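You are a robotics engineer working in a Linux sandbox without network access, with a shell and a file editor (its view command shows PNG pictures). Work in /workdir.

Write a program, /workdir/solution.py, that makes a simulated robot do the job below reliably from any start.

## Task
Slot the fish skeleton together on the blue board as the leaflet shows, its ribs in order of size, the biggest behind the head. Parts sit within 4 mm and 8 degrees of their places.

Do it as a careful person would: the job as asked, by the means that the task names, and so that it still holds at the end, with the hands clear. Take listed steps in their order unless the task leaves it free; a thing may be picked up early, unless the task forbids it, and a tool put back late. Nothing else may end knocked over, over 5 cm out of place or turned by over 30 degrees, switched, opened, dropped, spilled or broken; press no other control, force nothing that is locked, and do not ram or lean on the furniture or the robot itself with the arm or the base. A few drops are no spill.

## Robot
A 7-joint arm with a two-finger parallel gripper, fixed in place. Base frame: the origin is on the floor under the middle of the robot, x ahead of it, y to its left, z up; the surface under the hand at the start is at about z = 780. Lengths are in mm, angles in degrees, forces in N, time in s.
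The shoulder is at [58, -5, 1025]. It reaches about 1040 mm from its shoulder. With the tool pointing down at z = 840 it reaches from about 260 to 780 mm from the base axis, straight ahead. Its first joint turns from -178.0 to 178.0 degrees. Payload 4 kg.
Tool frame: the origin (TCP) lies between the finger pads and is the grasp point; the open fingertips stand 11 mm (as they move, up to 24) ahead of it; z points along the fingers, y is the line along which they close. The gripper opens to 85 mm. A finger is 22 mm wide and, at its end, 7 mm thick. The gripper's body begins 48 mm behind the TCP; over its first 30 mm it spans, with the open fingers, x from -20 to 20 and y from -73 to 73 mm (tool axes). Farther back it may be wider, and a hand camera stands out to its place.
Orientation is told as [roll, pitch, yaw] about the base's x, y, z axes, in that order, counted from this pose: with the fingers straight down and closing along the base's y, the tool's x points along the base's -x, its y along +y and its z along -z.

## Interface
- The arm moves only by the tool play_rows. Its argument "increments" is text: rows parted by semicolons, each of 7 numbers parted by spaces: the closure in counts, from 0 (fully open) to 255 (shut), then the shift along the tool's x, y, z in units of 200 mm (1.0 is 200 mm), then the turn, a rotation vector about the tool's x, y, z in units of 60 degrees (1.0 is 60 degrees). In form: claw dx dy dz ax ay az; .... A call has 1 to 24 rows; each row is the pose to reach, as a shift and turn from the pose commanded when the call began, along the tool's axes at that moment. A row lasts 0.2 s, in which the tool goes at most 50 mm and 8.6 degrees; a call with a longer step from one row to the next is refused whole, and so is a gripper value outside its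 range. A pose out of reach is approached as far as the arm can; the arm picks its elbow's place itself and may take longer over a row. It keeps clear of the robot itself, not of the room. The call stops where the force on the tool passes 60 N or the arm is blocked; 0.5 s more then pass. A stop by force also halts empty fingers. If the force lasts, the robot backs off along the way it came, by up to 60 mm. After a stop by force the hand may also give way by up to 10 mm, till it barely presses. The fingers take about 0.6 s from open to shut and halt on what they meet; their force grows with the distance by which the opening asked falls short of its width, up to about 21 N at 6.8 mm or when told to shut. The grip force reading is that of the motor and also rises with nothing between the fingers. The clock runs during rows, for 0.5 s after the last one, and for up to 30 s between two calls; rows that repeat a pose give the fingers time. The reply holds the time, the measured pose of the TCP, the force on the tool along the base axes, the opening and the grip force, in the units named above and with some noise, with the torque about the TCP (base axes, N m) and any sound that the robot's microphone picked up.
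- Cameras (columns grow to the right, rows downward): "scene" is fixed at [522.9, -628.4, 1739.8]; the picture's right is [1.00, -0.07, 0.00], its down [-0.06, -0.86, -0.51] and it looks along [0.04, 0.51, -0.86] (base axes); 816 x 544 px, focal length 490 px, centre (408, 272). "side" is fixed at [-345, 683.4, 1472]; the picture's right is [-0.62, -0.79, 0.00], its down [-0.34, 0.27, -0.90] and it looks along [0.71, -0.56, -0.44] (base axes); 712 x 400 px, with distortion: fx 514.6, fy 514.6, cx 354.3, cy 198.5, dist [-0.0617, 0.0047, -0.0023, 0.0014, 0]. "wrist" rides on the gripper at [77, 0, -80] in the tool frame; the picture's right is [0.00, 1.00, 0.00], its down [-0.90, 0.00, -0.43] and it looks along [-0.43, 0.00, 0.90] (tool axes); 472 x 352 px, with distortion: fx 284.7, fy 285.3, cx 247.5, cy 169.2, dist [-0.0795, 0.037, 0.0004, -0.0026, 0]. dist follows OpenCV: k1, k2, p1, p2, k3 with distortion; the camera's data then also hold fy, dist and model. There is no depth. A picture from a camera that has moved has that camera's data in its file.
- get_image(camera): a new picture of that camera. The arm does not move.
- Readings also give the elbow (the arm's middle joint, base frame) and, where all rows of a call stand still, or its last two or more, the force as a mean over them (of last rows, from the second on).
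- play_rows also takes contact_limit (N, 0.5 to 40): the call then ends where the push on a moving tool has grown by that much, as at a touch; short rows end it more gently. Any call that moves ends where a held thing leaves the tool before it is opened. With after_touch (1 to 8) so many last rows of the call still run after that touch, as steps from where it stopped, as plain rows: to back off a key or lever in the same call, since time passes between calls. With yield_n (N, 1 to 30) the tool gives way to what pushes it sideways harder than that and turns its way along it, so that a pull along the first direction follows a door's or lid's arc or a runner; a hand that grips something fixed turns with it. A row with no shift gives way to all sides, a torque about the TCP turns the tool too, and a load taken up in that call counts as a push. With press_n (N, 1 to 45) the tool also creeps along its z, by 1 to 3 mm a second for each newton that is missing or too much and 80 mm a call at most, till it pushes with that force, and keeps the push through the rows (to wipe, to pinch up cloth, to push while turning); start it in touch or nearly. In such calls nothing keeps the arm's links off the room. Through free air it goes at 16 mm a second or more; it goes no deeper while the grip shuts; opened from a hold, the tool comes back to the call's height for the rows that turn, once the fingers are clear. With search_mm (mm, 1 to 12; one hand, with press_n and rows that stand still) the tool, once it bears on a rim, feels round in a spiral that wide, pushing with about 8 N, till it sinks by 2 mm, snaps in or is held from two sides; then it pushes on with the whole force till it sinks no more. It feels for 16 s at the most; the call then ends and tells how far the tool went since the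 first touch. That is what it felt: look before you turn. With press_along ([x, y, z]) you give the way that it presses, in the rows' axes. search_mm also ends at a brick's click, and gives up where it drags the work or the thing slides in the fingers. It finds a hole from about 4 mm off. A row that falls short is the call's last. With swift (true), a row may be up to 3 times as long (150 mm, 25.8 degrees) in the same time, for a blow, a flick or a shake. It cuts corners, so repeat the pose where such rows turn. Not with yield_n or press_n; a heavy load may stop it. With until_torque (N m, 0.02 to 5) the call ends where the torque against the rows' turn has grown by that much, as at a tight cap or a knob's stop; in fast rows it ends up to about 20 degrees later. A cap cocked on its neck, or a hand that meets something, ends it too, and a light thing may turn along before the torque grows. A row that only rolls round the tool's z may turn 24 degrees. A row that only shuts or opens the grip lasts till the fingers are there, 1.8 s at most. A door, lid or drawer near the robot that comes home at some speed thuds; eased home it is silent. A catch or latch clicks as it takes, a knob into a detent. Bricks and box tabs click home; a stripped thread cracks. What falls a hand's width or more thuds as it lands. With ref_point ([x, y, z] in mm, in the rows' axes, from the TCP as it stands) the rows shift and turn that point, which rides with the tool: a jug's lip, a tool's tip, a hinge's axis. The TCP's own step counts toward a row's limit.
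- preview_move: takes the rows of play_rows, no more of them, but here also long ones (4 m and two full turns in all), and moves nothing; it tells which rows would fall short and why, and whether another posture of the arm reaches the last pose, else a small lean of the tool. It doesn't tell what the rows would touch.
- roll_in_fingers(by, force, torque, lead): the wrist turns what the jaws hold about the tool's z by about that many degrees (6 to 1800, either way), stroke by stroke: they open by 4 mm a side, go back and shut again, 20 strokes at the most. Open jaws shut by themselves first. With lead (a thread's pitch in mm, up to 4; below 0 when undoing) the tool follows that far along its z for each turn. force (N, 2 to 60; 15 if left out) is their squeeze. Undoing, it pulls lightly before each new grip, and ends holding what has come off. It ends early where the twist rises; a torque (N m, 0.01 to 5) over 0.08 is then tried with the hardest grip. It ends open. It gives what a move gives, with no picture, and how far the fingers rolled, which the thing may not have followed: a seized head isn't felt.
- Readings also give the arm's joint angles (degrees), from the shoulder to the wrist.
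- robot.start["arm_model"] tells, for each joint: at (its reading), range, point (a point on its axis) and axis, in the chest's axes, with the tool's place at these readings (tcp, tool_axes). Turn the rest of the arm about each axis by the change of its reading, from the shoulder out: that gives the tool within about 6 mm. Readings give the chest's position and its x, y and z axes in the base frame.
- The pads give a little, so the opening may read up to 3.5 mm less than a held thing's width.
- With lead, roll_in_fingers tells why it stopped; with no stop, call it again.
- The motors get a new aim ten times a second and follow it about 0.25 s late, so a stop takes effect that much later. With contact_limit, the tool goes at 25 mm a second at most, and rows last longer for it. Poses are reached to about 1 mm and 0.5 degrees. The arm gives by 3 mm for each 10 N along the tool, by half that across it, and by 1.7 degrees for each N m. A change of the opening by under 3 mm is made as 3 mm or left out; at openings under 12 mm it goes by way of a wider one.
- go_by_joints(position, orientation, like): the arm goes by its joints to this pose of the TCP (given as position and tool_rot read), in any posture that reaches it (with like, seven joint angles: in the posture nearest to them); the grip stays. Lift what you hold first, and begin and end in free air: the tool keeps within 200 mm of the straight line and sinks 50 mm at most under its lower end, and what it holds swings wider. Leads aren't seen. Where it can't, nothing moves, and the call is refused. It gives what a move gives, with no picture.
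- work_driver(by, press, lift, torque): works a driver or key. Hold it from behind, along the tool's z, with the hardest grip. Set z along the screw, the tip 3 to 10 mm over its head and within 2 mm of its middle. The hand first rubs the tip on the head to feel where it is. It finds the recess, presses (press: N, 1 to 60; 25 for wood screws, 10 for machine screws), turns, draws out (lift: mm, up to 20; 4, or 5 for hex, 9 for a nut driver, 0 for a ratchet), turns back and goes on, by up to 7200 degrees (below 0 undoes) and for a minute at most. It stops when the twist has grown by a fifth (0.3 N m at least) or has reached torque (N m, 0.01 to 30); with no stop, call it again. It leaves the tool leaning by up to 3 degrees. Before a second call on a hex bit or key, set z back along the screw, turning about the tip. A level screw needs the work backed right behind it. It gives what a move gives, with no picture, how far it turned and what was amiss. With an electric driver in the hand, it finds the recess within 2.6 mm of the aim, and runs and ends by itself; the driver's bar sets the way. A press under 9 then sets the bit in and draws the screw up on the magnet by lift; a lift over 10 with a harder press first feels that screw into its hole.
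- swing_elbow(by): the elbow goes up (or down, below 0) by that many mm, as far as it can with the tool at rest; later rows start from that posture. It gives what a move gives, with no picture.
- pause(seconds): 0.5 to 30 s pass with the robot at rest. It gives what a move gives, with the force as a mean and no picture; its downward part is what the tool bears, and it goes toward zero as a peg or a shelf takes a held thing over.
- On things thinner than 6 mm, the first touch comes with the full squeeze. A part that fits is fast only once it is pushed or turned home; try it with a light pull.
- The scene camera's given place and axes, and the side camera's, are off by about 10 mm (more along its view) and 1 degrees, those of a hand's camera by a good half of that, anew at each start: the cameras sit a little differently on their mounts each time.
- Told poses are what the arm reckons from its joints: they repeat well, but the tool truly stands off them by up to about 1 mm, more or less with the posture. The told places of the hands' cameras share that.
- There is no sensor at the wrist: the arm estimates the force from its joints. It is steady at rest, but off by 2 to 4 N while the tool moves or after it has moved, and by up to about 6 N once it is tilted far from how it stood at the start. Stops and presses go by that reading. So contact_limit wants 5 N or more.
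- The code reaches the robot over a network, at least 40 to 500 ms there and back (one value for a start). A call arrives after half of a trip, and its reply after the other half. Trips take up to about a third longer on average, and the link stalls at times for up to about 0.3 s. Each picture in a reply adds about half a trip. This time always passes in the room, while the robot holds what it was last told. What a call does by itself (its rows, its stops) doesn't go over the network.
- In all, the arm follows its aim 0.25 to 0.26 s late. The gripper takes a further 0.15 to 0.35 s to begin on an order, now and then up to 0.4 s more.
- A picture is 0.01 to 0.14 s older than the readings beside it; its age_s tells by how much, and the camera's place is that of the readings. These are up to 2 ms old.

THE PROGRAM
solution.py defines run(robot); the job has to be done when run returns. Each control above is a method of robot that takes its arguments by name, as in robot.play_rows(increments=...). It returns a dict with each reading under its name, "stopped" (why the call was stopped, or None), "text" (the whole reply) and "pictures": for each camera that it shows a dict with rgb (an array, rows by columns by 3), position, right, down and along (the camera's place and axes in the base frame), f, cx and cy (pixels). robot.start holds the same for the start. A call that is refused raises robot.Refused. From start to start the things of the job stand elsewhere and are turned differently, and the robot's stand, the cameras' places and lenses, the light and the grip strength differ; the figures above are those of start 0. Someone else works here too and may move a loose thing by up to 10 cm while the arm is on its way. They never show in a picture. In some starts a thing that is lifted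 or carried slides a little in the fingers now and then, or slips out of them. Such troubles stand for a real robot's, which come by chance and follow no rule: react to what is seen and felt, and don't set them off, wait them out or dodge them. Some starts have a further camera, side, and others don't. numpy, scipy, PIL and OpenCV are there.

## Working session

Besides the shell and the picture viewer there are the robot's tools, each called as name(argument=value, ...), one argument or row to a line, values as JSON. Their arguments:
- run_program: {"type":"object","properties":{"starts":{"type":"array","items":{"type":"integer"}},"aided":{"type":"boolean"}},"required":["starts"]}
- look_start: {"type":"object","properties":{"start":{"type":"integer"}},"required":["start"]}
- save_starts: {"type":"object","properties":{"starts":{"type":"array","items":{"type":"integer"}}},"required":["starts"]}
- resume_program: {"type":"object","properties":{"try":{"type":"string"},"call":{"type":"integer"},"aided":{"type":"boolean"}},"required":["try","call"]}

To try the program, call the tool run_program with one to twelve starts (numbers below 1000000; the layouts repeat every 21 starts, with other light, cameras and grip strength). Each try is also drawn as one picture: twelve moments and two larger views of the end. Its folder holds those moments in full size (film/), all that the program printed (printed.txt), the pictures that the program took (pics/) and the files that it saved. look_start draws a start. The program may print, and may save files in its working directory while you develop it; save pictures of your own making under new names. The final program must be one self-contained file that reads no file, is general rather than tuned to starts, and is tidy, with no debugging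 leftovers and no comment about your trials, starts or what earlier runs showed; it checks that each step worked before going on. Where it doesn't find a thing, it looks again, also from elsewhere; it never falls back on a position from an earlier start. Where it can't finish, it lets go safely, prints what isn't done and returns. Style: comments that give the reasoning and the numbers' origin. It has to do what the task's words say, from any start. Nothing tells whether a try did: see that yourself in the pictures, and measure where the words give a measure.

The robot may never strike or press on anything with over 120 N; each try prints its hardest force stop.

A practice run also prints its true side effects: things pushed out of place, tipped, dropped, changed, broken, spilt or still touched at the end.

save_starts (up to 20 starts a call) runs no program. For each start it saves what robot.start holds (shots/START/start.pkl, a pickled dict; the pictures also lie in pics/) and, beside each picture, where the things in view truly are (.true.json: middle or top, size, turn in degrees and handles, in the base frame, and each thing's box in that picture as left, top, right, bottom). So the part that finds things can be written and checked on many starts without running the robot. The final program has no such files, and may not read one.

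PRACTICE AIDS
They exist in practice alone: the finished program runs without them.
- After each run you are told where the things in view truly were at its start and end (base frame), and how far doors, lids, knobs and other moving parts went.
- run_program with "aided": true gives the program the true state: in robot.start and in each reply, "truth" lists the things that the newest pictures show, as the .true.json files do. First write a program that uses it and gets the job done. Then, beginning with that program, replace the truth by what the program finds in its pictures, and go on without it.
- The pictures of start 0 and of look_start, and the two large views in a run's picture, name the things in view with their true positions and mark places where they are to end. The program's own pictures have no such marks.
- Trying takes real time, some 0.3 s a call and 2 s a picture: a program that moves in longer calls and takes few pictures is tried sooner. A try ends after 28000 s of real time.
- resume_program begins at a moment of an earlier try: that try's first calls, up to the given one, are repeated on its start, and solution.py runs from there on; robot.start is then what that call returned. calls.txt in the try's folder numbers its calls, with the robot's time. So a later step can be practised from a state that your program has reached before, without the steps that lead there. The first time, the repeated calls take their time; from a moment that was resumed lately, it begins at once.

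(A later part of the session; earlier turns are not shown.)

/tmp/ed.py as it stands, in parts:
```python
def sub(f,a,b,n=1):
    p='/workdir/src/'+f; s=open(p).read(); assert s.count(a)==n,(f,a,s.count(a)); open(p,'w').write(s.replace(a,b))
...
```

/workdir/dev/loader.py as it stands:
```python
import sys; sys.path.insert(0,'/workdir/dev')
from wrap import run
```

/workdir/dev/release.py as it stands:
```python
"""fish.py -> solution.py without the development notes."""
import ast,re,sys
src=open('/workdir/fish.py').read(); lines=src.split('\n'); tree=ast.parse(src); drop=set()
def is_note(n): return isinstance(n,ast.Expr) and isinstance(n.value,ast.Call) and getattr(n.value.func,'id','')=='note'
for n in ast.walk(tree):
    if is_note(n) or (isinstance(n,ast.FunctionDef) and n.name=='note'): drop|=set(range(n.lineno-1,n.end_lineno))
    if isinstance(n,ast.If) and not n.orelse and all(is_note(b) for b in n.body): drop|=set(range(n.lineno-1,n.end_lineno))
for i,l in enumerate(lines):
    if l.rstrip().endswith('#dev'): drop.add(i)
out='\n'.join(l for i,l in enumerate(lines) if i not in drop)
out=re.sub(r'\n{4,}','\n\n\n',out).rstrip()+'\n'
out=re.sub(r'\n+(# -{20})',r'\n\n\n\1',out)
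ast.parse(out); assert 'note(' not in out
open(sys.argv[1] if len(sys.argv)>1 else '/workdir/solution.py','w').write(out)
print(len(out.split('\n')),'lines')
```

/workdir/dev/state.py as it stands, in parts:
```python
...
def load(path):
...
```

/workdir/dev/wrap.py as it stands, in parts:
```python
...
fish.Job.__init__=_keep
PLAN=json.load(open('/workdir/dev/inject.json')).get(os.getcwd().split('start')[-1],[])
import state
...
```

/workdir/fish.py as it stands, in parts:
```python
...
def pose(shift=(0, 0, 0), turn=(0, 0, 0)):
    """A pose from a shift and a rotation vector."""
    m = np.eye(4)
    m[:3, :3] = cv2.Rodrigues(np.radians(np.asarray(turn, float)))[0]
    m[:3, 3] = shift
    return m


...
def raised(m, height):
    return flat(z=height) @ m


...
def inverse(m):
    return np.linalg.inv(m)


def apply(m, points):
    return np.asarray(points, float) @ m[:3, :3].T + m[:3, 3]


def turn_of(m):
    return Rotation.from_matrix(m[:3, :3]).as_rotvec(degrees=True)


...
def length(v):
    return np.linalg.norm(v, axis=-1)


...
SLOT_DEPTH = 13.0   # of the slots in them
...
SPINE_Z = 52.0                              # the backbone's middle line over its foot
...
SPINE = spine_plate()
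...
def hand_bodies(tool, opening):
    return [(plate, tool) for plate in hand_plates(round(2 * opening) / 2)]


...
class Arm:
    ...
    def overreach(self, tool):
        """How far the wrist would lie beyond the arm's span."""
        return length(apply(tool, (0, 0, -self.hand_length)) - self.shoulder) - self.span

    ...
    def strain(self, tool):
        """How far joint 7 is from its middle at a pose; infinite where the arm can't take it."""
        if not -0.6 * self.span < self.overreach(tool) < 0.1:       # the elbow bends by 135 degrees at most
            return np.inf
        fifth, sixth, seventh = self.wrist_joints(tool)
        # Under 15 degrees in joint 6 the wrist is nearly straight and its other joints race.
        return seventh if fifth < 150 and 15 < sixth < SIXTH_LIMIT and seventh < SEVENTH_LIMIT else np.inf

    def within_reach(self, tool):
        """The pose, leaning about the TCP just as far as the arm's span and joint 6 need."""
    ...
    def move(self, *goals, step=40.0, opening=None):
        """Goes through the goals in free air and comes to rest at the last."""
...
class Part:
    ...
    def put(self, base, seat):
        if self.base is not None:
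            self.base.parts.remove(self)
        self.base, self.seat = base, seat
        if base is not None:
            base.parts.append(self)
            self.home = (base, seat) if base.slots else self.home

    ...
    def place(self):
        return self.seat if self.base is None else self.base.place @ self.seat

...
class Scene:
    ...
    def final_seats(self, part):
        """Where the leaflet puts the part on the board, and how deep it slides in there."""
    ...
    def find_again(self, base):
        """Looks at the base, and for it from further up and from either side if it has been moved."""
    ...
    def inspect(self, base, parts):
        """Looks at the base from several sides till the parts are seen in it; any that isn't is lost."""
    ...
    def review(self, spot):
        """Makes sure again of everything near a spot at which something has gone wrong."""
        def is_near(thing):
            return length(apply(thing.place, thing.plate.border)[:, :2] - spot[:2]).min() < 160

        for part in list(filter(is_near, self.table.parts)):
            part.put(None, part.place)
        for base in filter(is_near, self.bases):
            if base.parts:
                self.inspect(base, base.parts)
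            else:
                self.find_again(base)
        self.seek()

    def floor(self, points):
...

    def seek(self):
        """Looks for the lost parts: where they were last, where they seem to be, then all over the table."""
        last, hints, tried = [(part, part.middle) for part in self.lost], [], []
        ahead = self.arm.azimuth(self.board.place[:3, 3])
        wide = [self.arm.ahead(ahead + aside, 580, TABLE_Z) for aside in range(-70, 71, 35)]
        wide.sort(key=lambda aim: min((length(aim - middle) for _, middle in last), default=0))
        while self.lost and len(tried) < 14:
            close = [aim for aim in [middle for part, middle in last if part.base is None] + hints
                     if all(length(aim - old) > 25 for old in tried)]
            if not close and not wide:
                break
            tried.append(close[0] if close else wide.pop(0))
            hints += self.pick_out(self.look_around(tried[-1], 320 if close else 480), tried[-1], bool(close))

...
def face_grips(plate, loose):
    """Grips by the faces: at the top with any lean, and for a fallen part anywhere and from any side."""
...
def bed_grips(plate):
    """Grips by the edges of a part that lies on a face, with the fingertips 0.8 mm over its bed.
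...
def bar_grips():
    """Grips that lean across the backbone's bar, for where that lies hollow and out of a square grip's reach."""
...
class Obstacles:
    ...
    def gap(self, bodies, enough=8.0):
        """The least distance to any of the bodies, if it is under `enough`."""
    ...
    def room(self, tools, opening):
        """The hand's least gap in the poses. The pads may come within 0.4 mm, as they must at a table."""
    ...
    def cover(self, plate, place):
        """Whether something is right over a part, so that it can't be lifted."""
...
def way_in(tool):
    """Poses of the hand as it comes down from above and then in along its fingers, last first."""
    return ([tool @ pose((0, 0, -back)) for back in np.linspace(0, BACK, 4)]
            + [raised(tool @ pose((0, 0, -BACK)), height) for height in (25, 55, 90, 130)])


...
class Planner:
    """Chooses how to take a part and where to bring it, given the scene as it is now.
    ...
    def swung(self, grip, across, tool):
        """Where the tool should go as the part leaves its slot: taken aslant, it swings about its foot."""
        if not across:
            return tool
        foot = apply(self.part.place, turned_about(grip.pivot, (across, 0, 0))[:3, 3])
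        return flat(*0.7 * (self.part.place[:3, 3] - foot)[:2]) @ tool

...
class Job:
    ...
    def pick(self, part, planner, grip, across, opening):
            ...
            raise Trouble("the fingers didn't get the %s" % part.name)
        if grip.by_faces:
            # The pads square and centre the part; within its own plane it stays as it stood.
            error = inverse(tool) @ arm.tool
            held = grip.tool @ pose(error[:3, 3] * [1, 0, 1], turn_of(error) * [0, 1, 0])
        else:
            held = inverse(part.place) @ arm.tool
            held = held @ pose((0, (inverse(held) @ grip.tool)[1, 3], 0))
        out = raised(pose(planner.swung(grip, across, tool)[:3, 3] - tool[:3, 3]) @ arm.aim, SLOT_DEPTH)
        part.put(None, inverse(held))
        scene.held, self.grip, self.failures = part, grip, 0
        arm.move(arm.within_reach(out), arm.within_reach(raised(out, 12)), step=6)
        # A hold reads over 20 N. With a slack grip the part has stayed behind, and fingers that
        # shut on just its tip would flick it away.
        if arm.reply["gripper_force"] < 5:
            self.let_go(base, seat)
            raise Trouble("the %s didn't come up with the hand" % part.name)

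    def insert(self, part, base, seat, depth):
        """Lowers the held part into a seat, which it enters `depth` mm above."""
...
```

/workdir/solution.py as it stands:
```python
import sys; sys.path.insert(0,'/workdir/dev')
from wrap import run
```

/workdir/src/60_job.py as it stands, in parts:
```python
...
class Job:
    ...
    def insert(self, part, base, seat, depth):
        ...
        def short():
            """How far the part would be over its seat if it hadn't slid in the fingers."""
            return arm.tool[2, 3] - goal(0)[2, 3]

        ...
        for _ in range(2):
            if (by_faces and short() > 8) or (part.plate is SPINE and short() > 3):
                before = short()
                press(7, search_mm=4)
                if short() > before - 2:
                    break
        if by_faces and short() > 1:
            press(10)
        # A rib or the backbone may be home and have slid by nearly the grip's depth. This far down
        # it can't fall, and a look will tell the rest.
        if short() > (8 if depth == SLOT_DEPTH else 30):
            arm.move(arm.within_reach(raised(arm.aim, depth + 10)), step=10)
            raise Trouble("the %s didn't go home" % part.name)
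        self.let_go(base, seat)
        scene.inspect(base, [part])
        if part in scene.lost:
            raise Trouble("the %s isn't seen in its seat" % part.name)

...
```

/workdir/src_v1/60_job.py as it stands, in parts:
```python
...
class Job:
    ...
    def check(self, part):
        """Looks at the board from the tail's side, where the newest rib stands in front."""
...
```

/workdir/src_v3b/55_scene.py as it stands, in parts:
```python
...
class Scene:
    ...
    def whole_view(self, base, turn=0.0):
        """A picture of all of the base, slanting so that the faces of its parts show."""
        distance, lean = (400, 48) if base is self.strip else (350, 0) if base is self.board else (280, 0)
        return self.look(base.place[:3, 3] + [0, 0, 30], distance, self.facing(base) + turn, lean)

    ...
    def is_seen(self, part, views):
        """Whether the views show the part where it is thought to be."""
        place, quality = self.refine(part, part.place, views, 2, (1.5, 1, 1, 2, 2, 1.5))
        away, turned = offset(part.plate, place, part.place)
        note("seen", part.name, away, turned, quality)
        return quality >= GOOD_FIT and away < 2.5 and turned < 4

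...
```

View /workdir/runs/031_start226/film.png

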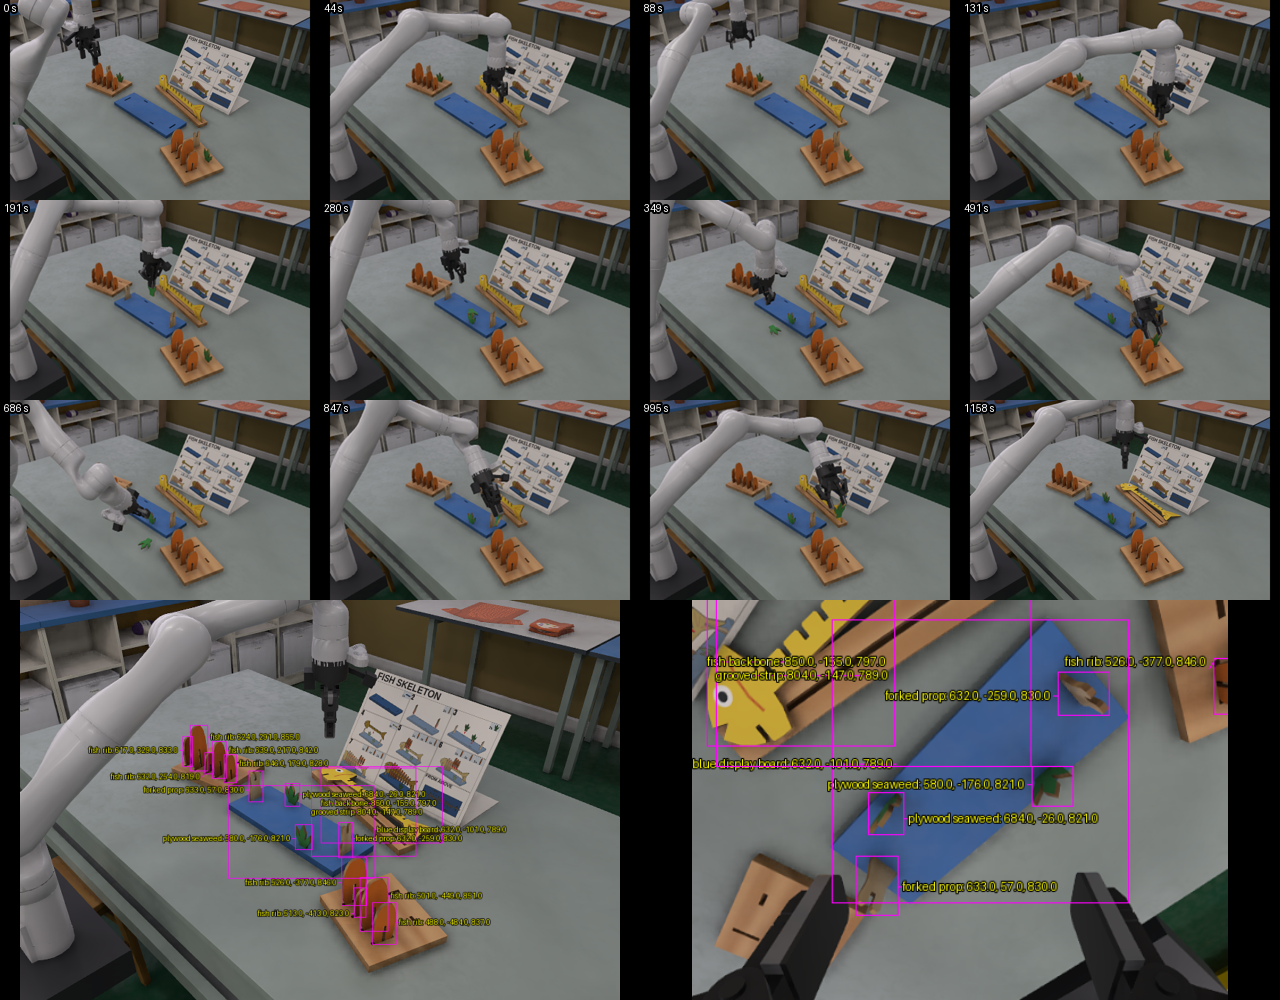

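```bash
cd /workdir && cat > /tmp/e.py <<'E'
import sys; sys.path.insert(0,'/workdir/dev')
from ed import *
sub('55_scene.py','''        for part in list(filter(is_near, self.table.parts)):
            part.put(None, part.place)
        for base in filter(is_near, self.bases):
            if base.parts:
                self.inspect(base, base.parts)
            else:
                self.find_again(base)
        self.seek()
''','''        def check(base):
            if base.parts:
                self.inspect(base, base.parts)
            else:
                self.find_again(base)

        for part in list(filter(is_near, self.table.parts)):
            part.put(None, part.place)
        for base in filter(is_near, self.bases):
            try:
                check(base)
            except Trouble:
                # A fallen part may cover half of a base's edges, which is allowed for once it is found.
                self.seek()
                check(base)
        self.seek()
''')
sub('55_scene.py','''    def seek(self):
''','''    def righting(self, part):
        """The motion that straightens a part which has been knocked askew in its seat, and so jams there."""
        for seat in self.final_seats(part)[0]:
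            motion = self.board.place @ seat @ inverse(part.place)
            shift = apply(motion, part.middle) - part.middle
            if length(shift) < 12 and length(turn_of(motion)) < 15:
                return raised(motion, max(-shift[2], 0))
        return np.eye(4)

    def seek(self):
''')
sub('60_job.py','''        out = raised(pose(planner.swung(grip, across, tool)[:3, 3] - tool[:3, 3]) @ arm.aim, SLOT_DEPTH)
        part.put(None, inverse(held))
        scene.held, self.grip, self.failures = part, grip, 0
        arm.move(arm.within_reach(out), arm.within_reach(raised(out, 12)), step=6)
''','''        straight = scene.righting(part) @ arm.aim
        out = raised(pose(planner.swung(grip, across, tool)[:3, 3] - tool[:3, 3]) @ straight, SLOT_DEPTH)
        part.put(None, inverse(held))
        scene.held, self.grip, self.failures = part, grip, 0
        arm.move(*map(arm.within_reach, (straight, out, raised(out, 12))), step=6)
''')
E
python3 /tmp/e.py && ./build.sh && cat > /tmp/t.py <<'E'
import sys; sys.path.insert(0,'/workdir'); sys.path.insert(0,'/workdir/dev')
import fish,state,pickle
from fish import *
np.set_printoptions(precision=2,suppress=True,linewidth=200)
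sc,k=state.load('/workdir/states/askew238.pkl'); m=sc.righting(sc.parts[k]); print(sc.parts[k].name,apply(m,sc.parts[k].middle)-sc.parts[k].middle,turn_of(m))
for f in ('spine226',):
    sc,k=state.load('/workdir/states/%s.pkl'%f); part=sc.parts[k]; pl=Planner(sc,part,True)
    print(f,part.place[:3,3],part.place[:3,2],part.place[:3,1],'bar',apply(part.place,(0,0,SPINE_Z)),'cover',pl.obstacles.cover(part.plate,part.place),sc.strip.place[:3,3])
    out=[]
    for g in bed_grips(SPINE)+bar_grips()+face_grips(SPINE,True):
        tool=part.place@g.tool
        if tool[2,2]>-0.5: continue
        st=max(sc.arm.strain(tool),sc.arm.strain(raised(tool,SLOT_DEPTH)))
        hand=hand_bodies(tool,g.opening+3)
        out.append((st<np.inf,pl.obstacles.room(way_in(tool),g.opening+3),pl.obstacles.gap(hand[:2]),pl.obstacles.gap(hand[2:]),sc.arm.overreach(tool),g.tries,g.cost,*tool[:3,2],*tool[:3,3]))
    for o in sorted(out,reverse=True)[:14]: print(np.array(o))
    print(len(out),sum(o[0] for o in out))
E
python3 /tmp/t.py
```

```text
prop [ 4.62 -0.93  0.02] [0.13 6.11 0.29]
spine226 [ 797.81 -153.22  806.07] [ 0.97 -0.14 -0.18] [-0.17  0.05 -0.98] bar [ 848.44 -160.51  796.7 ] cover False [ 803.63 -148.16  798.  ]
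[   1.      2.6     0.      8.    -43.11    0.     25.82    0.37   -0.03   -0.93  848.63 -121.94  811.32]
[   1.      2.6     0.      8.    -43.11    0.     25.82    0.37   -0.03   -0.93  848.63 -121.94  811.32]
[   1.      2.6    -0.      8.    -42.19    0.     24.52    0.37   -0.03   -0.93  844.68 -148.64  810.73]
[   1.      2.6    -0.      8.    -42.19    0.     24.52    0.37   -0.03   -0.93  844.68 -148.64  810.73]
[   1.      2.     -0.6     8.    -40.22    0.     25.88    0.37   -0.03   -0.93  840.72 -175.34  810.13]
[   1.      2.     -0.6     8.    -40.22    0.     25.88    0.37   -0.03   -0.93  840.72 -175.34  810.13]
[   1.      0.87   -1.73    8.    -42.44    0.     23.32    0.37   -0.03   -0.93  849.55 -122.02  809.  ]
[   1.      0.87   -1.73    8.    -42.44    0.     23.32    0.37   -0.03   -0.93  849.55 -122.02  809.  ]
[   1.      0.28   -2.32    8.    -41.53    0.     22.02    0.37   -0.03   -0.93  845.6  -148.72  808.4 ]
[   1.      0.28   -2.32    8.    -41.53    0.     22.02    0.37   -0.03   -0.93  845.6  -148.72  808.4 ]
[   1.     -0.32   -2.92    8.    -39.56    0.     23.38    0.37   -0.03   -0.93  841.64 -175.42  807.81]
[   1.     -0.32   -2.92    8.    -39.56    0.     23.38    0.37   -0.03   -0.93  841.64 -175.42  807.81]
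[   0.      7.42    4.82    8.    200.89    0.     15.82   -0.37    0.08   -0.92  861.44 -123.93  815.78]
[   0.      7.42    4.82    8.    200.89    0.     15.82   -0.37    0.08   -0.92  861.44 -123.93  815.78]
162 12
```

```bash
cd /workdir && rm -f runs/031_*/log.pkl; cat > dev/inject.json <<'E'
{"238": [["backbone", "travel", 0.4]], "214": [["backbone","travel",0.5]], "230": [["backbone","travel",0.7]], "272": [["rib 1","down",0.1]]}
E
cp dev/loader.py solution.py
```

```text
(no output)
```

run_program(
  starts=[214,238,230,272],
  aided=true,
)

```text
start 214: the program ran to its end; ended at 995 s after 456 calls; force stops 0; side effects: none; picture: runs/032_start214/film.png
truly, at the start (base frame, mm): fish backbone middle [756.0, -36.0, 838.0], turned -86.0 degrees; fish rib middle [584.0, 422.0, 833.0], turned -101.0 degrees; fish rib middle [577.0, 384.0, 855.0], turned -101.0 degrees; fish rib middle [569.0, 347.0, 819.0], turned -101.0 degrees; fish rib middle [562.0, 310.0, 842.0], turned -101.0 degrees; fish rib middle [554.0, 273.0, 828.0], turned -101.0 degrees; forked prop middle [659.0, 375.0, 829.0], turned -101.0 degrees; plywood seaweed middle [642.0, 292.0, 821.0], turned -101.0 degrees; fish rib middle [596.0, -314.0, 846.0], turned -87.0 degrees; fish rib middle [598.0, -352.0, 823.0], turned -87.0 degrees; fish rib middle [600.0, -390.0, 851.0], turned -87.0 degrees; fish rib middle [602.0, -428.0, 837.0], turned -87.0 degrees; forked prop middle [679.0, -322.0, 829.0], turned -87.0 degrees; plywood seaweed middle [683.0, -407.0, 821.0], turned -87.0 degrees; slotted block middle [601.0, 341.0, 789.0], turned -101.0 degrees; blue display board middle [582.0, 0.0, 789.0], turned -90.0 degrees
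truly, at the end (base frame, mm): fish backbone middle [583.0, 5.0, 879.0], turned -91.0 degrees; fish rib middle [583.0, -29.0, 878.0], turned -91.0 degrees; fish rib middle [585.0, 106.0, 878.0], turned -90.0 degrees; fish rib middle [582.0, -109.0, 878.0], turned -91.0 degrees; fish rib middle [584.0, 25.0, 878.0], turned -91.0 degrees; fish rib middle [583.0, -56.0, 878.0], turned -90.0 degrees; forked prop middle [585.0, 158.0, 829.0], turned 89.0 degrees; plywood seaweed middle [530.0, -74.0, 821.0], turned 89.0 degrees; fish rib middle [584.0, 52.0, 878.0], turned -91.0 degrees; fish rib middle [583.0, -83.0, 878.0], turned -91.0 degrees; fish rib middle [584.0, 79.0, 878.0], turned -91.0 degrees; fish rib middle [583.0, -2.0, 878.0], turned -91.0 degrees; forked prop middle [581.0, -158.0, 829.0], turned -91.0 degrees; plywood seaweed middle [636.0, 74.0, 821.0], turned 89.0 degrees; blue display board middle [583.0, 0.0, 789.0], turned -91.0 degrees; grooved strip middle [757.0, -40.0, 789.0], turned -86.0 degrees
The skeleton is complete.

start 238: the program ran to its end; ended at 1530 s after 672 calls; force stops 0; side effects: none; picture: runs/032_start238/film.png
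truly, at the start (base frame, mm): fish backbone middle [819.0, 59.0, 838.0], turned -90.0 degrees; fish rib middle [536.0, 390.0, 833.0], turned -83.0 degrees; fish rib middle [541.0, 352.0, 855.0], turned -83.0 degrees; fish rib middle [545.0, 315.0, 819.0], turned -83.0 degrees; fish rib middle [550.0, 277.0, 842.0], turned -83.0 degrees; fish rib middle [554.0, 239.0, 828.0], turned -83.0 degrees; forked prop middle [621.0, 369.0, 829.0], turned -83.0 degrees; plywood seaweed middle [631.0, 285.0, 821.0], turned -83.0 degrees; fish rib middle [591.0, -292.0, 846.0], turned -112.0 degrees; fish rib middle [577.0, -327.0, 823.0], turned -112.0 degrees; fish rib middle [563.0, -362.0, 851.0], turned -112.0 degrees; fish rib middle [549.0, -397.0, 837.0], turned -112.0 degrees; forked prop middle [663.0, -333.0, 829.0], turned -112.0 degrees; plywood seaweed middle [631.0, -412.0, 821.0], turned -112.0 degrees; slotted block middle [599.0, -356.0, 789.0], turned -112.0 degrees; blue display board middle [632.0, 0.0, 789.0], turned -90.0 degrees
truly, at the end (base frame, mm): fish backbone middle [632.0, 7.0, 879.0], turned -90.0 degrees; fish rib middle [632.0, -27.0, 878.0], turned -90.0 degrees; fish rib middle [633.0, 108.0, 878.0], turned -90.0 degrees; fish rib middle [632.0, -108.0, 878.0], turned -90.0 degrees; fish rib middle [632.0, 27.0, 878.0], turned -90.0 degrees; fish rib middle [632.0, -54.0, 878.0], turned -90.0 degrees; forked prop middle [632.0, -156.0, 829.0], turned -90.0 degrees; plywood seaweed middle [580.0, -73.0, 821.0], turned 90.0 degrees; fish rib middle [632.0, 54.0, 878.0], turned -90.0 degrees; fish rib middle [632.0, -81.0, 878.0], turned -90.0 degrees; fish rib middle [633.0, 81.0, 878.0], turned -90.0 degrees; fish rib middle [632.0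, 0.0, 878.0], turned -90.0 degrees; forked prop middle [633.0, 160.0, 829.0], turned -90.0 degrees; plywood seaweed middle [684.0, 77.0, 821.0], turned 90.0 degrees; blue display board middle [632.0, 2.0, 789.0], turned -90.0 degrees; grooved strip middle [822.0, 55.0, 789.0], turned -90.0 degrees
The skeleton is complete.

start 230: the program ran to its end; ended at 2732 s after 1252 calls; force stops 0; side effects: none; picture: runs/032_start230/film.png
truly, at the start (base frame, mm): fish backbone middle [748.0, -191.0, 838.0], turned -94.0 degrees; fish rib middle [490.0, 244.0, 833.0], turned -77.0 degrees; fish rib middle [499.0, 207.0, 855.0], turned -77.0 degrees; fish rib middle [507.0, 170.0, 819.0], turned -77.0 degrees; fish rib middle [516.0, 133.0, 842.0], turned -77.0 degrees; fish rib middle [525.0, 96.0, 828.0], turned -77.0 degrees; forked prop middle [577.0, 233.0, 829.0], turned -77.0 degrees; plywood seaweed middle [596.0, 150.0, 821.0], turned -77.0 degrees; fish rib middle [490.0, -452.0, 846.0], turned -69.0 degrees; fish rib middle [504.0, -487.0, 823.0], turned -69.0 degrees; fish rib middle [518.0, -523.0, 851.0], turned -69.0 degrees; fish rib middle [532.0, -558.0, 837.0], turned -69.0 degrees; forked prop middle [571.0, -433.0, 829.0], turned -69.0 degrees; plywood seaweed middle [602.0, -513.0, 821.0], turned -69.0 degrees; blue display board middle [582.0, -150.0, 789.0], turned -90.0 degrees
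truly, at the end (base frame, mm): fish backbone middle [643.0, -157.0, 822.0], turned 83.0 degrees; fish rib middle [490.0, 244.0, 833.0], turned -77.0 degrees; fish rib middle [498.0, 207.0, 855.0], turned -77.0 degrees; fish rib middle [507.0, 170.0, 819.0], turned -77.0 degrees; fish rib middle [516.0, 133.0, 842.0], turned -77.0 degrees; fish rib middle [525.0, 96.0, 828.0], turned -77.0 degrees; forked prop middle [582.0, 9.0, 829.0], turned -90.0 degrees; plywood seaweed middle [531.0, -224.0, 821.0], turned 90.0 degrees; fish rib middle [490.0, -452.0, 846.0], turned -69.0 degrees; fish rib middle [504.0, -487.0, 823.0], turned -69.0 degrees; fish rib middle [518.0, -523.0, 850.0], turned -69.0 degrees; fish rib middle [532.0, -558.0, 837.0], turned -69.0 degrees; forked prop middle [586.0, -305.0, 830.0], turned 90.0 degrees; plywood seaweed middle [633.0, -72.0, 822.0], turned -90.0 degrees; blue display board middle [583.0, -149.0, 789.0], turned -90.0 degrees; grooved strip middle [748.0, -196.0, 789.0], turned -94.0 degrees

start 272: the program ran to its end; ended at 1088 s after 505 calls; force stops 0; side effects: none; picture: runs/032_start272/film.png
truly, at the start (base frame, mm): fish backbone middle [748.0, -191.0, 838.0], turned -94.0 degrees; fish rib middle [490.0, 244.0, 833.0], turned -77.0 degrees; fish rib middle [499.0, 207.0, 855.0], turned -77.0 degrees; fish rib middle [507.0, 170.0, 819.0], turned -77.0 degrees; fish rib middle [516.0, 133.0, 842.0], turned -77.0 degrees; fish rib middle [525.0, 96.0, 828.0], turned -77.0 degrees; forked prop middle [577.0, 233.0, 829.0], turned -77.0 degrees; plywood seaweed middle [596.0, 150.0, 821.0], turned -77.0 degrees; fish rib middle [490.0, -452.0, 846.0], turned -69.0 degrees;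 fish rib middle [504.0, -487.0, 823.0], turned -69.0 degrees; fish rib middle [518.0, -523.0, 851.0], turned -69.0 degrees; fish rib middle [532.0, -558.0, 837.0], turned -69.0 degrees; forked prop middle [571.0, -433.0, 829.0], turned -69.0 degrees; plywood seaweed middle [602.0, -513.0, 821.0], turned -69.0 degrees; slotted block middle [539.0, 177.0, 789.0], turned -77.0 degrees; blue display board middle [582.0, -150.0, 789.0], turned -90.0 degrees
truly, at the end (base frame, mm): fish backbone middle [582.0, -146.0, 879.0], turned -90.0 degrees; fish rib middle [582.0, -180.0, 878.0], turned -90.0 degrees; fish rib middle [582.0, -45.0, 878.0], turned -90.0 degrees; fish rib middle [581.0, -260.0, 878.0], turned -90.0 degrees; fish rib middle [582.0, -126.0, 878.0], turned -90.0 degrees; fish rib middle [582.0, -207.0, 878.0], turned -90.0 degrees; forked prop middle [581.0, 7.0, 829.0], turned -90.0 degrees; plywood seaweed middle [529.0, -226.0, 821.0], turned 90.0 degrees; fish rib middle [582.0, -99.0, 878.0], turned -90.0 degrees; fish rib middle [582.0, -234.0, 878.0], turned -90.0 degrees; fish rib middle [582.0, -72.0, 878.0], turned -90.0 degrees; fish rib middle [582.0, -153.0, 878.0], turned -90.0 degrees; forked prop middle [582.0, -309.0, 829.0], turned -90.0 degrees; plywood seaweed middle [633.0, -76.0, 821.0], turned -90.0 degrees; blue display board middle [581.0, -151.0, 789.0], turned -90.0 degrees; grooved strip middle [748.0, -196.0, 789.0], turned -94.0 degrees
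The skeleton is complete.
```

```bash
cd /workdir; grep -vE "follow |seen |not found|TEXT|PART rib|still there|entered|gauged|bed T" runs/032_start230/notes.txt | cut -c1-150 | awk '/INJECTED/{f=1} f' | awk '!/TRUTH MOVED (plywood|forked)/ || c++<14' | head -100
```

```text
   [156] INJECTED ['backbone', 'travel', 0.7]
   [156] TRUTH LEFT fish backbone at [ 591. -141.  852.] yaw -107.0 tilt 58 [772.0, 933.0]
   [156] TRUTH MOVED forked prop [582.   8. 830.] -90.0 -> [578.   8. 831.] -90.0 tilt 6
   [156] TRUTH MOVED forked prop [ 581. -307.  830.] -90.0 -> [ 578. -306.  831.] -90.0 tilt 6
   [156] TRUTH MOVED plywood seaweed [634. -76. 821.] -90.0 -> [636. -76. 821.] -90.0 tilt 3
[156 316s] TROUBLE it slipped out of the fingers
[179 364s] FOUND prop [577.91   8.5  830.59] [578.5    8.77 830.76] [-0.12  0.    0.99] [ 0.01 -1.    0.  ] 0.88 (0.88, 0.62, 0.47, 0.86, 0.88, 0.62, 
[204 443s] FOUND backbone [ 599.92 -124.04  843.11] [ 591.33 -141.36  852.88] [-0.76  0.37  0.53] [0.59 0.04 0.81] 0.92 (0.92, 0.92, 0.11, 0.08, 0.18,
   TRUTH leaflet [1005. -144.  913.] -103.0
[345 790s] PART prop
[345 790s] grip prop edges [-0.    0.17 -0.98] [ 0.   -0.98 -0.17] 0 (44.18, 5.55, block of 4 ribs)
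[350 810s] gripped 29.50 28.31 (0.40, -0.80, 1.70)
   [351] TRUTH MOVED fish backbone [ 591. -141.  852.] -107.0 -> [ 594. -143.  855.] -107.0 tilt 48
   [351] TRUTH HELD forked prop [ 4.88 -0.86 41.69] at [582.   8. 857.] yaw -91.0 tilt 1
   [351] TRUTH MOVED plywood seaweed [636. -76. 821.] -90.0 -> [637. -77. 822.] -90.0 tilt 6
   [352] TRUTH MOVED fish backbone [ 594. -143.  855.] -107.0 -> [ 579. -143.  801.] -108.0 tilt 90
   [352] TRUTH MOVED forked prop [ 578. -306.  831.] -90.0 -> [ 581. -308.  829.] -90.0 tilt 0
   [352] TRUTH MOVED plywood seaweed [637. -77. 822.] -90.0 -> [634. -75. 821.] -90.0 tilt 0
[359 830s] pushed -0.28 (0.30, 1.10, 2.40) False
   [360] TRUTH LEFT forked prop at [577. 233. 830.] yaw -77.0 tilt 0 [785.0, 874.0]
[387 885s] FOUND prop [576.77 232.99 827.56] [-0.01  0.    1.  ] [ 0.22 -0.97  0.  ] 0.92
[387 885s] FOUND prop [ 581.71 -307.35  828.7 ] [-0.01  0.    1.  ] [ 0.  1. -0.] 0.90
[399 916s] FOUND backbone [ 586.09 -126.69  806.8 ] [ 578.94 -142.64  801.4 ] [-0.95  0.31 -0.  ] [-0. -0.  1.] 0.99 (0.98, 0.67, 0.19, 0.66, 0.99, 0.
[399 916s] grip backbone edges [ 0.42 -0.91  0.  ] [-0.91 -0.42  0.  ] 0 (83.88, 3.49, None)
[406 952s] gripped 28.00 28.00 (1.60, 1.00, 4.90)
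   [407] TRUTH HELD fish backbone [-0.1  -0.77 25.2 ] at [ 579. -143.  824.] yaw -108.0 tilt 90
[407 954s] lay down [ 426.   -114.27  806.3 ] [-0.   -0.42 -0.91]
   [412] TRUTH LEFT fish backbone at [ 424. -125.  783.] yaw -90.0 tilt 90 [780.0, 786.0]
[413 997s] grip prop faces [ 0.03  0.   -1.  ] [-1.    0.   -0.03] 0.00 (5.00, 8.00, board)
[419 1011s] gripped 6.00 6.00 (1.50, 0.50, 0.60)
   [420] TRUTH HELD forked prop [-0.68 -0.28 37.94] at [576. 233. 855.] yaw -76.0 tilt 0
[428 1028s] pushed 0.19 (0.10, -0.60, 3.00) False
   [429] TRUTH LEFT forked prop at [581.   8. 830.] yaw -90.0 tilt 0 [785.0, 874.0]
[434 1039s] PART prop
[434 1039s] PART seaweed
[434 1039s] PART seaweed
[434 1039s] PART backbone
[445 1065s] FOUND backbone [ 424.86 -124.61  782.84] [-1.  0. -0.] [-0. -0.  1.] 0.94
[445 1065s] grip backbone edges [ 0.42 -0.91  0.  ] [0.91 0.42 0.  ] 0 (57.32, 3.40, board)
[453 1089s] gripped 28.00 28.00 (2.30, 1.30, 1.40)
   [454] TRUTH HELD fish backbone [-23.95   0.73  14.04] at [ 425. -125.  809.] yaw -90.0 tilt 90
   [456] TRUTH IN HAND fish backbone [-23.95   0.73  14.04] -> [-27.52   0.45  16.19] yaw 92.0 tilt 1
   [464] TRUTH MOVED forked prop [581.   8. 830.] -90.0 -> [581.  10. 830.] -90.0 tilt 3
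   [464] TRUTH MOVED forked prop [ 581. -308.  829.] -90.0 -> [ 581. -306.  830.] -90.0 tilt 3
[464 1124s] pushed 9.89 (0.40, -1.10, -1.00) True
   [465] TRUTH MOVED plywood seaweed [ 529. -225.  821.] 90.0 -> [ 531. -225.  821.] 90.0 tilt 0
   [465] TRUTH MOVED forked prop [ 581. -306.  830.] -90.0 -> [ 584. -306.  829.] -90.0 tilt 2
[465 1142s] searched 9.39 (1.60, 0.00, 3.50)
   [466] TRUTH LEFT fish backbone at [ 585. -148.  890.] yaw 91.0 tilt 4 [824.0, 957.0]
[502 1222s] FOUND prop [586.14   9.15 813.88] [582.45  11.14 827.07] [-0.02  0.05  1.  ] [-0.   -1.    0.05] 0.75 (0.75, 0.70, 0.75, 0.36)
[502 1222s] FOUND backbone [583.03 -80.02 881.48] [ 584.96 -147.77  890.23] [-0.03  0.07  1.  ] [-1.   -0.02 -0.03] 0.98 (0.98, 0.24, 0.47, 0.33)
[502 1222s] grip backbone faces [-0.07  0.   -1.  ] [-1.    0.    0.07] 0.00 (4.77, 8.00, board)
[508 1254s] gripped 6.00 6.00 (1.50, 0.80, -0.90)
   [509] TRUTH HELD fish backbone [-7.34  0.38  6.94] at [ 585. -148.  915.] yaw 91.0 tilt 5
   [509] TRUTH MOVED forked prop [581.  10. 830.] -90.0 -> [582.   9. 830.] -89.0 tilt 0
   [509] TRUTH MOVED forked prop [ 584. -306.  829.] -90.0 -> [ 584. -306.  842.] -91.0 tilt 3
   [510] TRUTH MOVED forked prop [ 584. -306.  842.] -91.0 -> [ 584. -266.  801.] -103.0 tilt 90
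[518 1275s] pushed -1.84 (0.20, 0.50, 0.00) False
   [519] TRUTH LEFT fish backbone at [ 587. -150.  866.] yaw -89.0 tilt 5 [797.0, 936.0]
   [519] TRUTH MOVED forked prop [582.   9. 830.] -89.0 -> [583.   7. 830.] -90.0 tilt 3
[555 1351s] FOUND backbone [582.62  -3.49 858.6 ] [ 587.07 -150.41  866.11] [-0.   -0.08  1.  ] [1.   0.02 0.  ] 0.92 (0.92, 0.15, 0.13, 0.13)
[555 1351s] FOUND prop [584.72   7.43 830.66] [583.27   7.06 828.2 ] [-0.   -0.06  1.  ] [ 0.01 -1.   -0.06] 0.96 (0.96, 0.95, 0.89, 0.94, 0.96, 0.95,
[567 1393s] FOUND prop [ 581.05 -272.94  806.62] [ 584.79 -265.2   801.13] [0.02 1.   0.01] [-0.05 -0.01  1.  ] 1.00 (1.00, 0.40, 1.00, 1.00, 1.00, 1.
[574 1414s] PART prop
[574 1414s] PART prop
[574 1414s] no drag 3
[574 1414s] grip backbone faces [-0.03 -0.   -1.  ] [ 1.    0.   -0.03] 0.00 (62.63, 8.00, None)
[579 1432s] gripped 6.00 6.00 (0.50, 0.20, -0.60)
   [580] TRUTH HELD fish backbone [6.73 0.17 6.54] at [ 587. -150.  892.] yaw -89.0 tilt 5
[580 1434s] lay down [ 407.08 -205.46  825.56] [-0.71 -0.22 -0.67]
   [587] TRUTH LEFT fish backbone at [ 398. -201.  812.] yaw 107.0 tilt 57 [780.0, 843.0]
   [588] TRUTH MOVED fish backbone [ 398. -201.  812.] 107.0 -> [ 398. -201.  783.] 107.0 tilt 90
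[588 1481s] grip prop edges [ 0. -1. -0.] [ 0.  0. -1.] 0 (83.80, 3.49, None)
[596 1504s] gripped 40.00 40.00 (0.00, 1.10, 4.30)
   [597] TRUTH HELD forked prop [-32.33   0.78  19.64] at [ 584. -265.  823.] yaw 23.0 tilt 90
[597 1506s] lay down [ 458.41 -306.39  802.5 ] [ 0. -0. -1.]
   [602] TRUTH LEFT forked prop at [ 450. -275.  788.] yaw 62.0 tilt 95 [779.0, 796.0]
[614 1546s] FOUND prop [ 450.98 -275.25  787.5 ] [-0.26  0.96 -0.07] [0.05 0.09 0.99] 0.84
[627 1587s] FOUND backbone [ 396.25 -208.23  793.29] [ 398.71 -200.37  782.67] [0.96 0.29 0.01] [-0.01 -0.    1.  ] 0.93 (0.46, 0.93, 0.46, 0.19, 0.46
[627 1587s] grip prop edges [ 0.   -0.74 -0.67] [ 0.   -0.67  0.74] 0 (85.33, 4.15, None)
[634 1612s] gripped 40.00 40.00 (2.20, 0.30, 1.20)
   [635] TRUTH HELD forked prop [32.52 -0.97 -2.91] at [ 450. -275.  813.] yaw 67.0 tilt 95
[635 1614s] lay down [ 337.83 -302.79  803.78] [ 0.34  0.58 -0.74]
   [641] TRUTH LEFT forked prop at [ 325. -327.  783.] yaw 48.0 tilt 90 [780.0, 786.0]
[652 1662s] FOUND prop [ 326.15 -325.74  782.61] [-0.49 -0.87  0.01] [-0.01  0.01  1.  ] 1.00
[652 1662s] grip prop edges [ 0.   -0.74 -0.67] [ 0.    0.67 -0.74] 0 (32.92, 3.41, board)
[659 1680s] gripped 29.20 28.31 (0.20, 0.10, -1.50)
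   [660] TRUTH HELD forked prop [12.43 -0.12 41.92] at [ 325. -327.  808.] yaw -58.0 tilt 90
[668 1702s] pushed -1.12 (2.60, 1.90, 1.50) False
   [669] TRUTH LEFT forked prop at [ 584. -306.  830.] yaw 90.0 tilt 1 [785.0, 874.0]
[673 1712s] PART seaweed
[673 1712s] PART seaweed
[673 1712s] PART backbone
[673 1712s] grip backbone edges [ 0.42 -0.91  0.  ] [-0.91 -0.42  0.  ] 0 (57.95, 3.40, board)
[680 1729s] gripped 28.00 28.00 (0.10, 1.00, -2.20)
   [681] TRUTH HELD fish backbone [26.75 -0.84 13.76] at [ 399. -202.  808.] yaw 107.0 tilt 90
[689 1749s] pushed 22.19 (-1.90, -0.50, -0.40) True
[690 1766s] searched 21.99 (-0.20, -0.80, 2.60)
   [691] TRUTH LEFT fish backbone at [ 643. -157.  822.] yaw 83.0 tilt 124 [779.0, 864.0]
[708 1800s] TROUBLE the board isn't to be seen
```

```bash
cd /workdir && grep -vE "TEXT|PART rib|TRUTH MOVED (plywood|forked)" runs/032_start230/notes.txt | cut -c1-150 | awk '/^\[690 /{f=1} f' | head -44; echo ...; grep -E "TROUBLE|FOUND|grip |drag" runs/032_start230/notes.txt | cut -c1-150 | awk '/^\[708 /{f=1} f' | head -24
```

```text
[690 1766s] searched 21.99 (-0.20, -0.80, 2.60)
   [691] TRUTH LEFT fish backbone at [ 643. -157.  822.] yaw 83.0 tilt 124 [779.0, 864.0]
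[694 1774s] follow board [-1.43  0.21] 0.09 0.20
[696 1778s] follow board [-0.97  0.25] 0.09 0.24
[696 1778s] follow board [-0.83  0.15] 0.15 0.39
[700 1784s] follow board [ 3.12 -0.73] 0.15 0.21
[700 1784s] follow board [ 3.27 -0.82] 0.25 0.39
[704 1792s] follow board [ 3.49 -0.96] 0.18 0.20
[704 1792s] follow board [ 3.45 -1.01] 0.25 0.39
[708 1800s] follow board [-1.74 -0.68] 0.25 0.24
[708 1800s] follow board [-1.59 -0.75] 0.30 0.39
[708 1800s] TROUBLE the board isn't to be seen
[713 1808s] follow board [-1.39  0.19] 0.12 0.14
[715 1811s] follow board [-0.78 -0.08] -0.03 0.21
[715 1811s] follow board [-0.72 -0.06] 0.02 0.36
[719 1817s] follow board [ 3.35 -0.63] 0.31 0.20
[719 1817s] follow board [ 3.29 -0.66] 0.33 0.39
[723 1824s] follow board [ 3.56 -0.54] 0.21 0.20
[723 1824s] follow board [ 3.63 -0.67] 0.28 0.37
[727 1832s] follow board [-1.67 -0.67] 0.26 0.22
[727 1832s] follow board [-1.54 -0.75] 0.29 0.36
[729 1836s] follow board [-1.45 -0.18] 0.15 0.15
[731 1839s] follow board [-0.9   0.39] 0.15 0.23
[731 1839s] follow board [-0.94  0.35] 0.18 0.39
[735 1846s] follow board [ 3.27 -0.87] 0.29 0.20
[735 1846s] follow board [ 3.34 -0.96] 0.34 0.41
[739 1853s] follow board [ 3.22 -0.75] 0.31 0.17
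[739 1853s] follow board [ 3.27 -0.83] 0.35 0.38
[743 1861s] follow board [-1.37 -0.65] 0.26 0.17
[743 1861s] follow board [-1.24 -0.72] 0.33 0.34
[743 1861s] TROUBLE the board isn't to be seen
[748 1868s] follow board [-0.96  0.37] 0.15 0.16
[750 1871s] follow board [-0.52 -0.11] -0.05 0.24
[750 1871s] follow board [-0.54 -0.08] -0.02 0.39
[754 1878s] follow board [ 3.59 -1.13] 0.27 0.18
[754 1878s] follow board [ 3.65 -1.16] 0.33 0.37
[758 1885s] follow board [ 3.21 -1.16] 0.19 0.18
[758 1885s] follow board [ 3.25 -1.21] 0.27 0.37
[762 1893s] follow board [-1.82 -0.83] 0.24 0.21
[762 1893s] follow board [-1.75 -0.9 ] 0.31 0.34
[764 1896s] follow board [-1.1   0.24] 0.12 0.20
[766 1899s] follow board [-0.72  0.14] -0.01 0.25
[766 1899s] follow board [-0.63  0.07] 0.06 0.37
[770 1906s] follow board [ 3.21 -0.46] 0.28 0.21
...
[708 1800s] TROUBLE the board isn't to be seen
[743 1861s] TROUBLE the board isn't to be seen
[778 1921s] TROUBLE the board isn't to be seen
[813 1980s] TROUBLE the board isn't to be seen
[848 2039s] TROUBLE the board isn't to be seen
[883 2100s] TROUBLE the board isn't to be seen
[918 2160s] TROUBLE the board isn't to be seen
[953 2220s] TROUBLE the board isn't to be seen
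[988 2280s] TROUBLE the board isn't to be seen
[1023 2341s] TROUBLE the board isn't to be seen
[1058 2401s] TROUBLE the board isn't to be seen
[1093 2462s] TROUBLE the board isn't to be seen
[1128 2521s] TROUBLE the board isn't to be seen
[1163 2581s] TROUBLE the board isn't to be seen
[1198 2641s] TROUBLE the board isn't to be seen
[1233 2701s] TROUBLE the board isn't to be seen
```

```bash
cd /workdir && sed -n '/    def fits(self/,$p' src/55_scene.py; ls runs/032_start230/pics | grep png | awk -F_ '$1>690 && $1<712'
```

```text
    def fits(self, part, clues, spot):
        """The poses that a part may have at a spot, each with how well it fits."""
        views, places = [each.view for each in clues], likely_places(clues, part.plate, spot, part.place)
        # Colours give the tilt to about 30 degrees only, and most fallen parts lie flat.
        for place in places + [self.lying(part.plate, m) for m in places[:2] if abs(m[2, 1]) > 0.7]:
            place, quality = self.refine(part, place, views, 3)
            yield self.refine(part, place, views, 3) if 0.3 < quality < 0.8 else (place, quality)

    def pick_out(self, views, aim, close):
        """Settles the lost parts that the views show well; returns spots that need a closer look."""
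        for part in self.lost if close and views else ():
            # It may be where it was, too hidden or too thin for its colour to tell.
            place, quality = self.refine(part, part.place, views, 2)
            note("still there", part.name, quality)
            twin = any(p.plate is part.plate and length(p.middle - part.middle) < 20 for p in self.standing_parts())
            resting = self.at_rest(part, place, quality) if quality > 0.75 and not twin else None
            if resting is not None:
                note("FOUND", part.name, apply(place, part.plate.middle), place[:3, 2], place[:3, 1], quality)
                self.settle(part, resting)
        spots = []
        for colour in sorted({part.plate.face for part in self.lost}) if len(views) > 1 else ():
            clues = [Clues(view, self.bodies(), colour) for view in views]
            for spot in likely_spots(clues, aim, self.table.plate):
                if close and length(spot[:2] - aim[:2]) < 130:
                    tries = [(*fitted, part) for part in self.lost if part.plate.face == colour
                             for fitted in self.fits(part, clues, spot)]
                    for place, quality, part in sorted(tries, key=lambda each: -each[1]):
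                        resting = self.at_rest(part, place, quality) if quality >= GOOD_FIT else None
                        note("FOUND" if resting is not None else "not found", part.name, spot, apply(place, part.plate.middle), place[:3, 2], place[:3, 1], quality, [t[1] for t in tries])
                        if resting is not None:
                            self.settle(part, resting)
                            return self.pick_out(views, aim, close)
                        if quality < GOOD_FIT:
                            break
                # Further out there is only the leaflet.
                if length(spot[:2] - self.arm.shoulder[:2]) < 850:
                    spots.append(spot)
        return spots
705_wrist.png
707_wrist.png
709_wrist.png
711_wrist.png
```

```bash
cd /workdir && cat > /tmp/e.py <<'E'
import sys; sys.path.insert(0,'/workdir/dev')
from ed import *
sub('55_scene.py','''                # A fallen part may cover half of a base's edges, which is allowed for once it is found.
                self.seek()
''','''                # A fallen part may cover half of a base's edges, which is allowed for once it is found.
                views = [self.whole_view(base, turn) for turn in (25, -25)]
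                for part in [part for part in base.parts if not self.is_seen(part, views)]:
                    part.put(None, part.place)
                self.seek()
''')
sub('60_job.py','''        # A rib or the backbone may be home and have slid by nearly the grip's depth. This far down
        # it can't fall, and a look will tell the rest.
        if short() > (8 if depth == SLOT_DEPTH else 30):
''','''        # Held by its faces, a rib or the backbone may be home and have slid by nearly the grip's depth.
        # This far down it can't fall, and a look will tell the rest. Held by its edges, it turns instead.
        if short() > (8 if depth == SLOT_DEPTH else 30 if by_faces else 12):
''')
E
python3 /tmp/e.py && ./build.sh && python3 dev/release.py && python3 - <<'E'
import ast
s=open('/workdir/solution.py').read(); ast.parse(s)
print(len(s.splitlines()),'lines; longest',max(map(len,s.splitlines())),'note' in s.replace('Notes',''), '#dev' in s)
E
python3 -m pyflakes solution.py 2>&1 | head; grep -n "note\|open(" solution.py | head; cp solution.py solution_v4.py; rm -rf src_v4; cp -r src src_v4; rm -f runs/032_*/log.pkl
```

```text
2105 lines
2104 lines; longest 120 False False
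python3.13: No module named pyflakes
```

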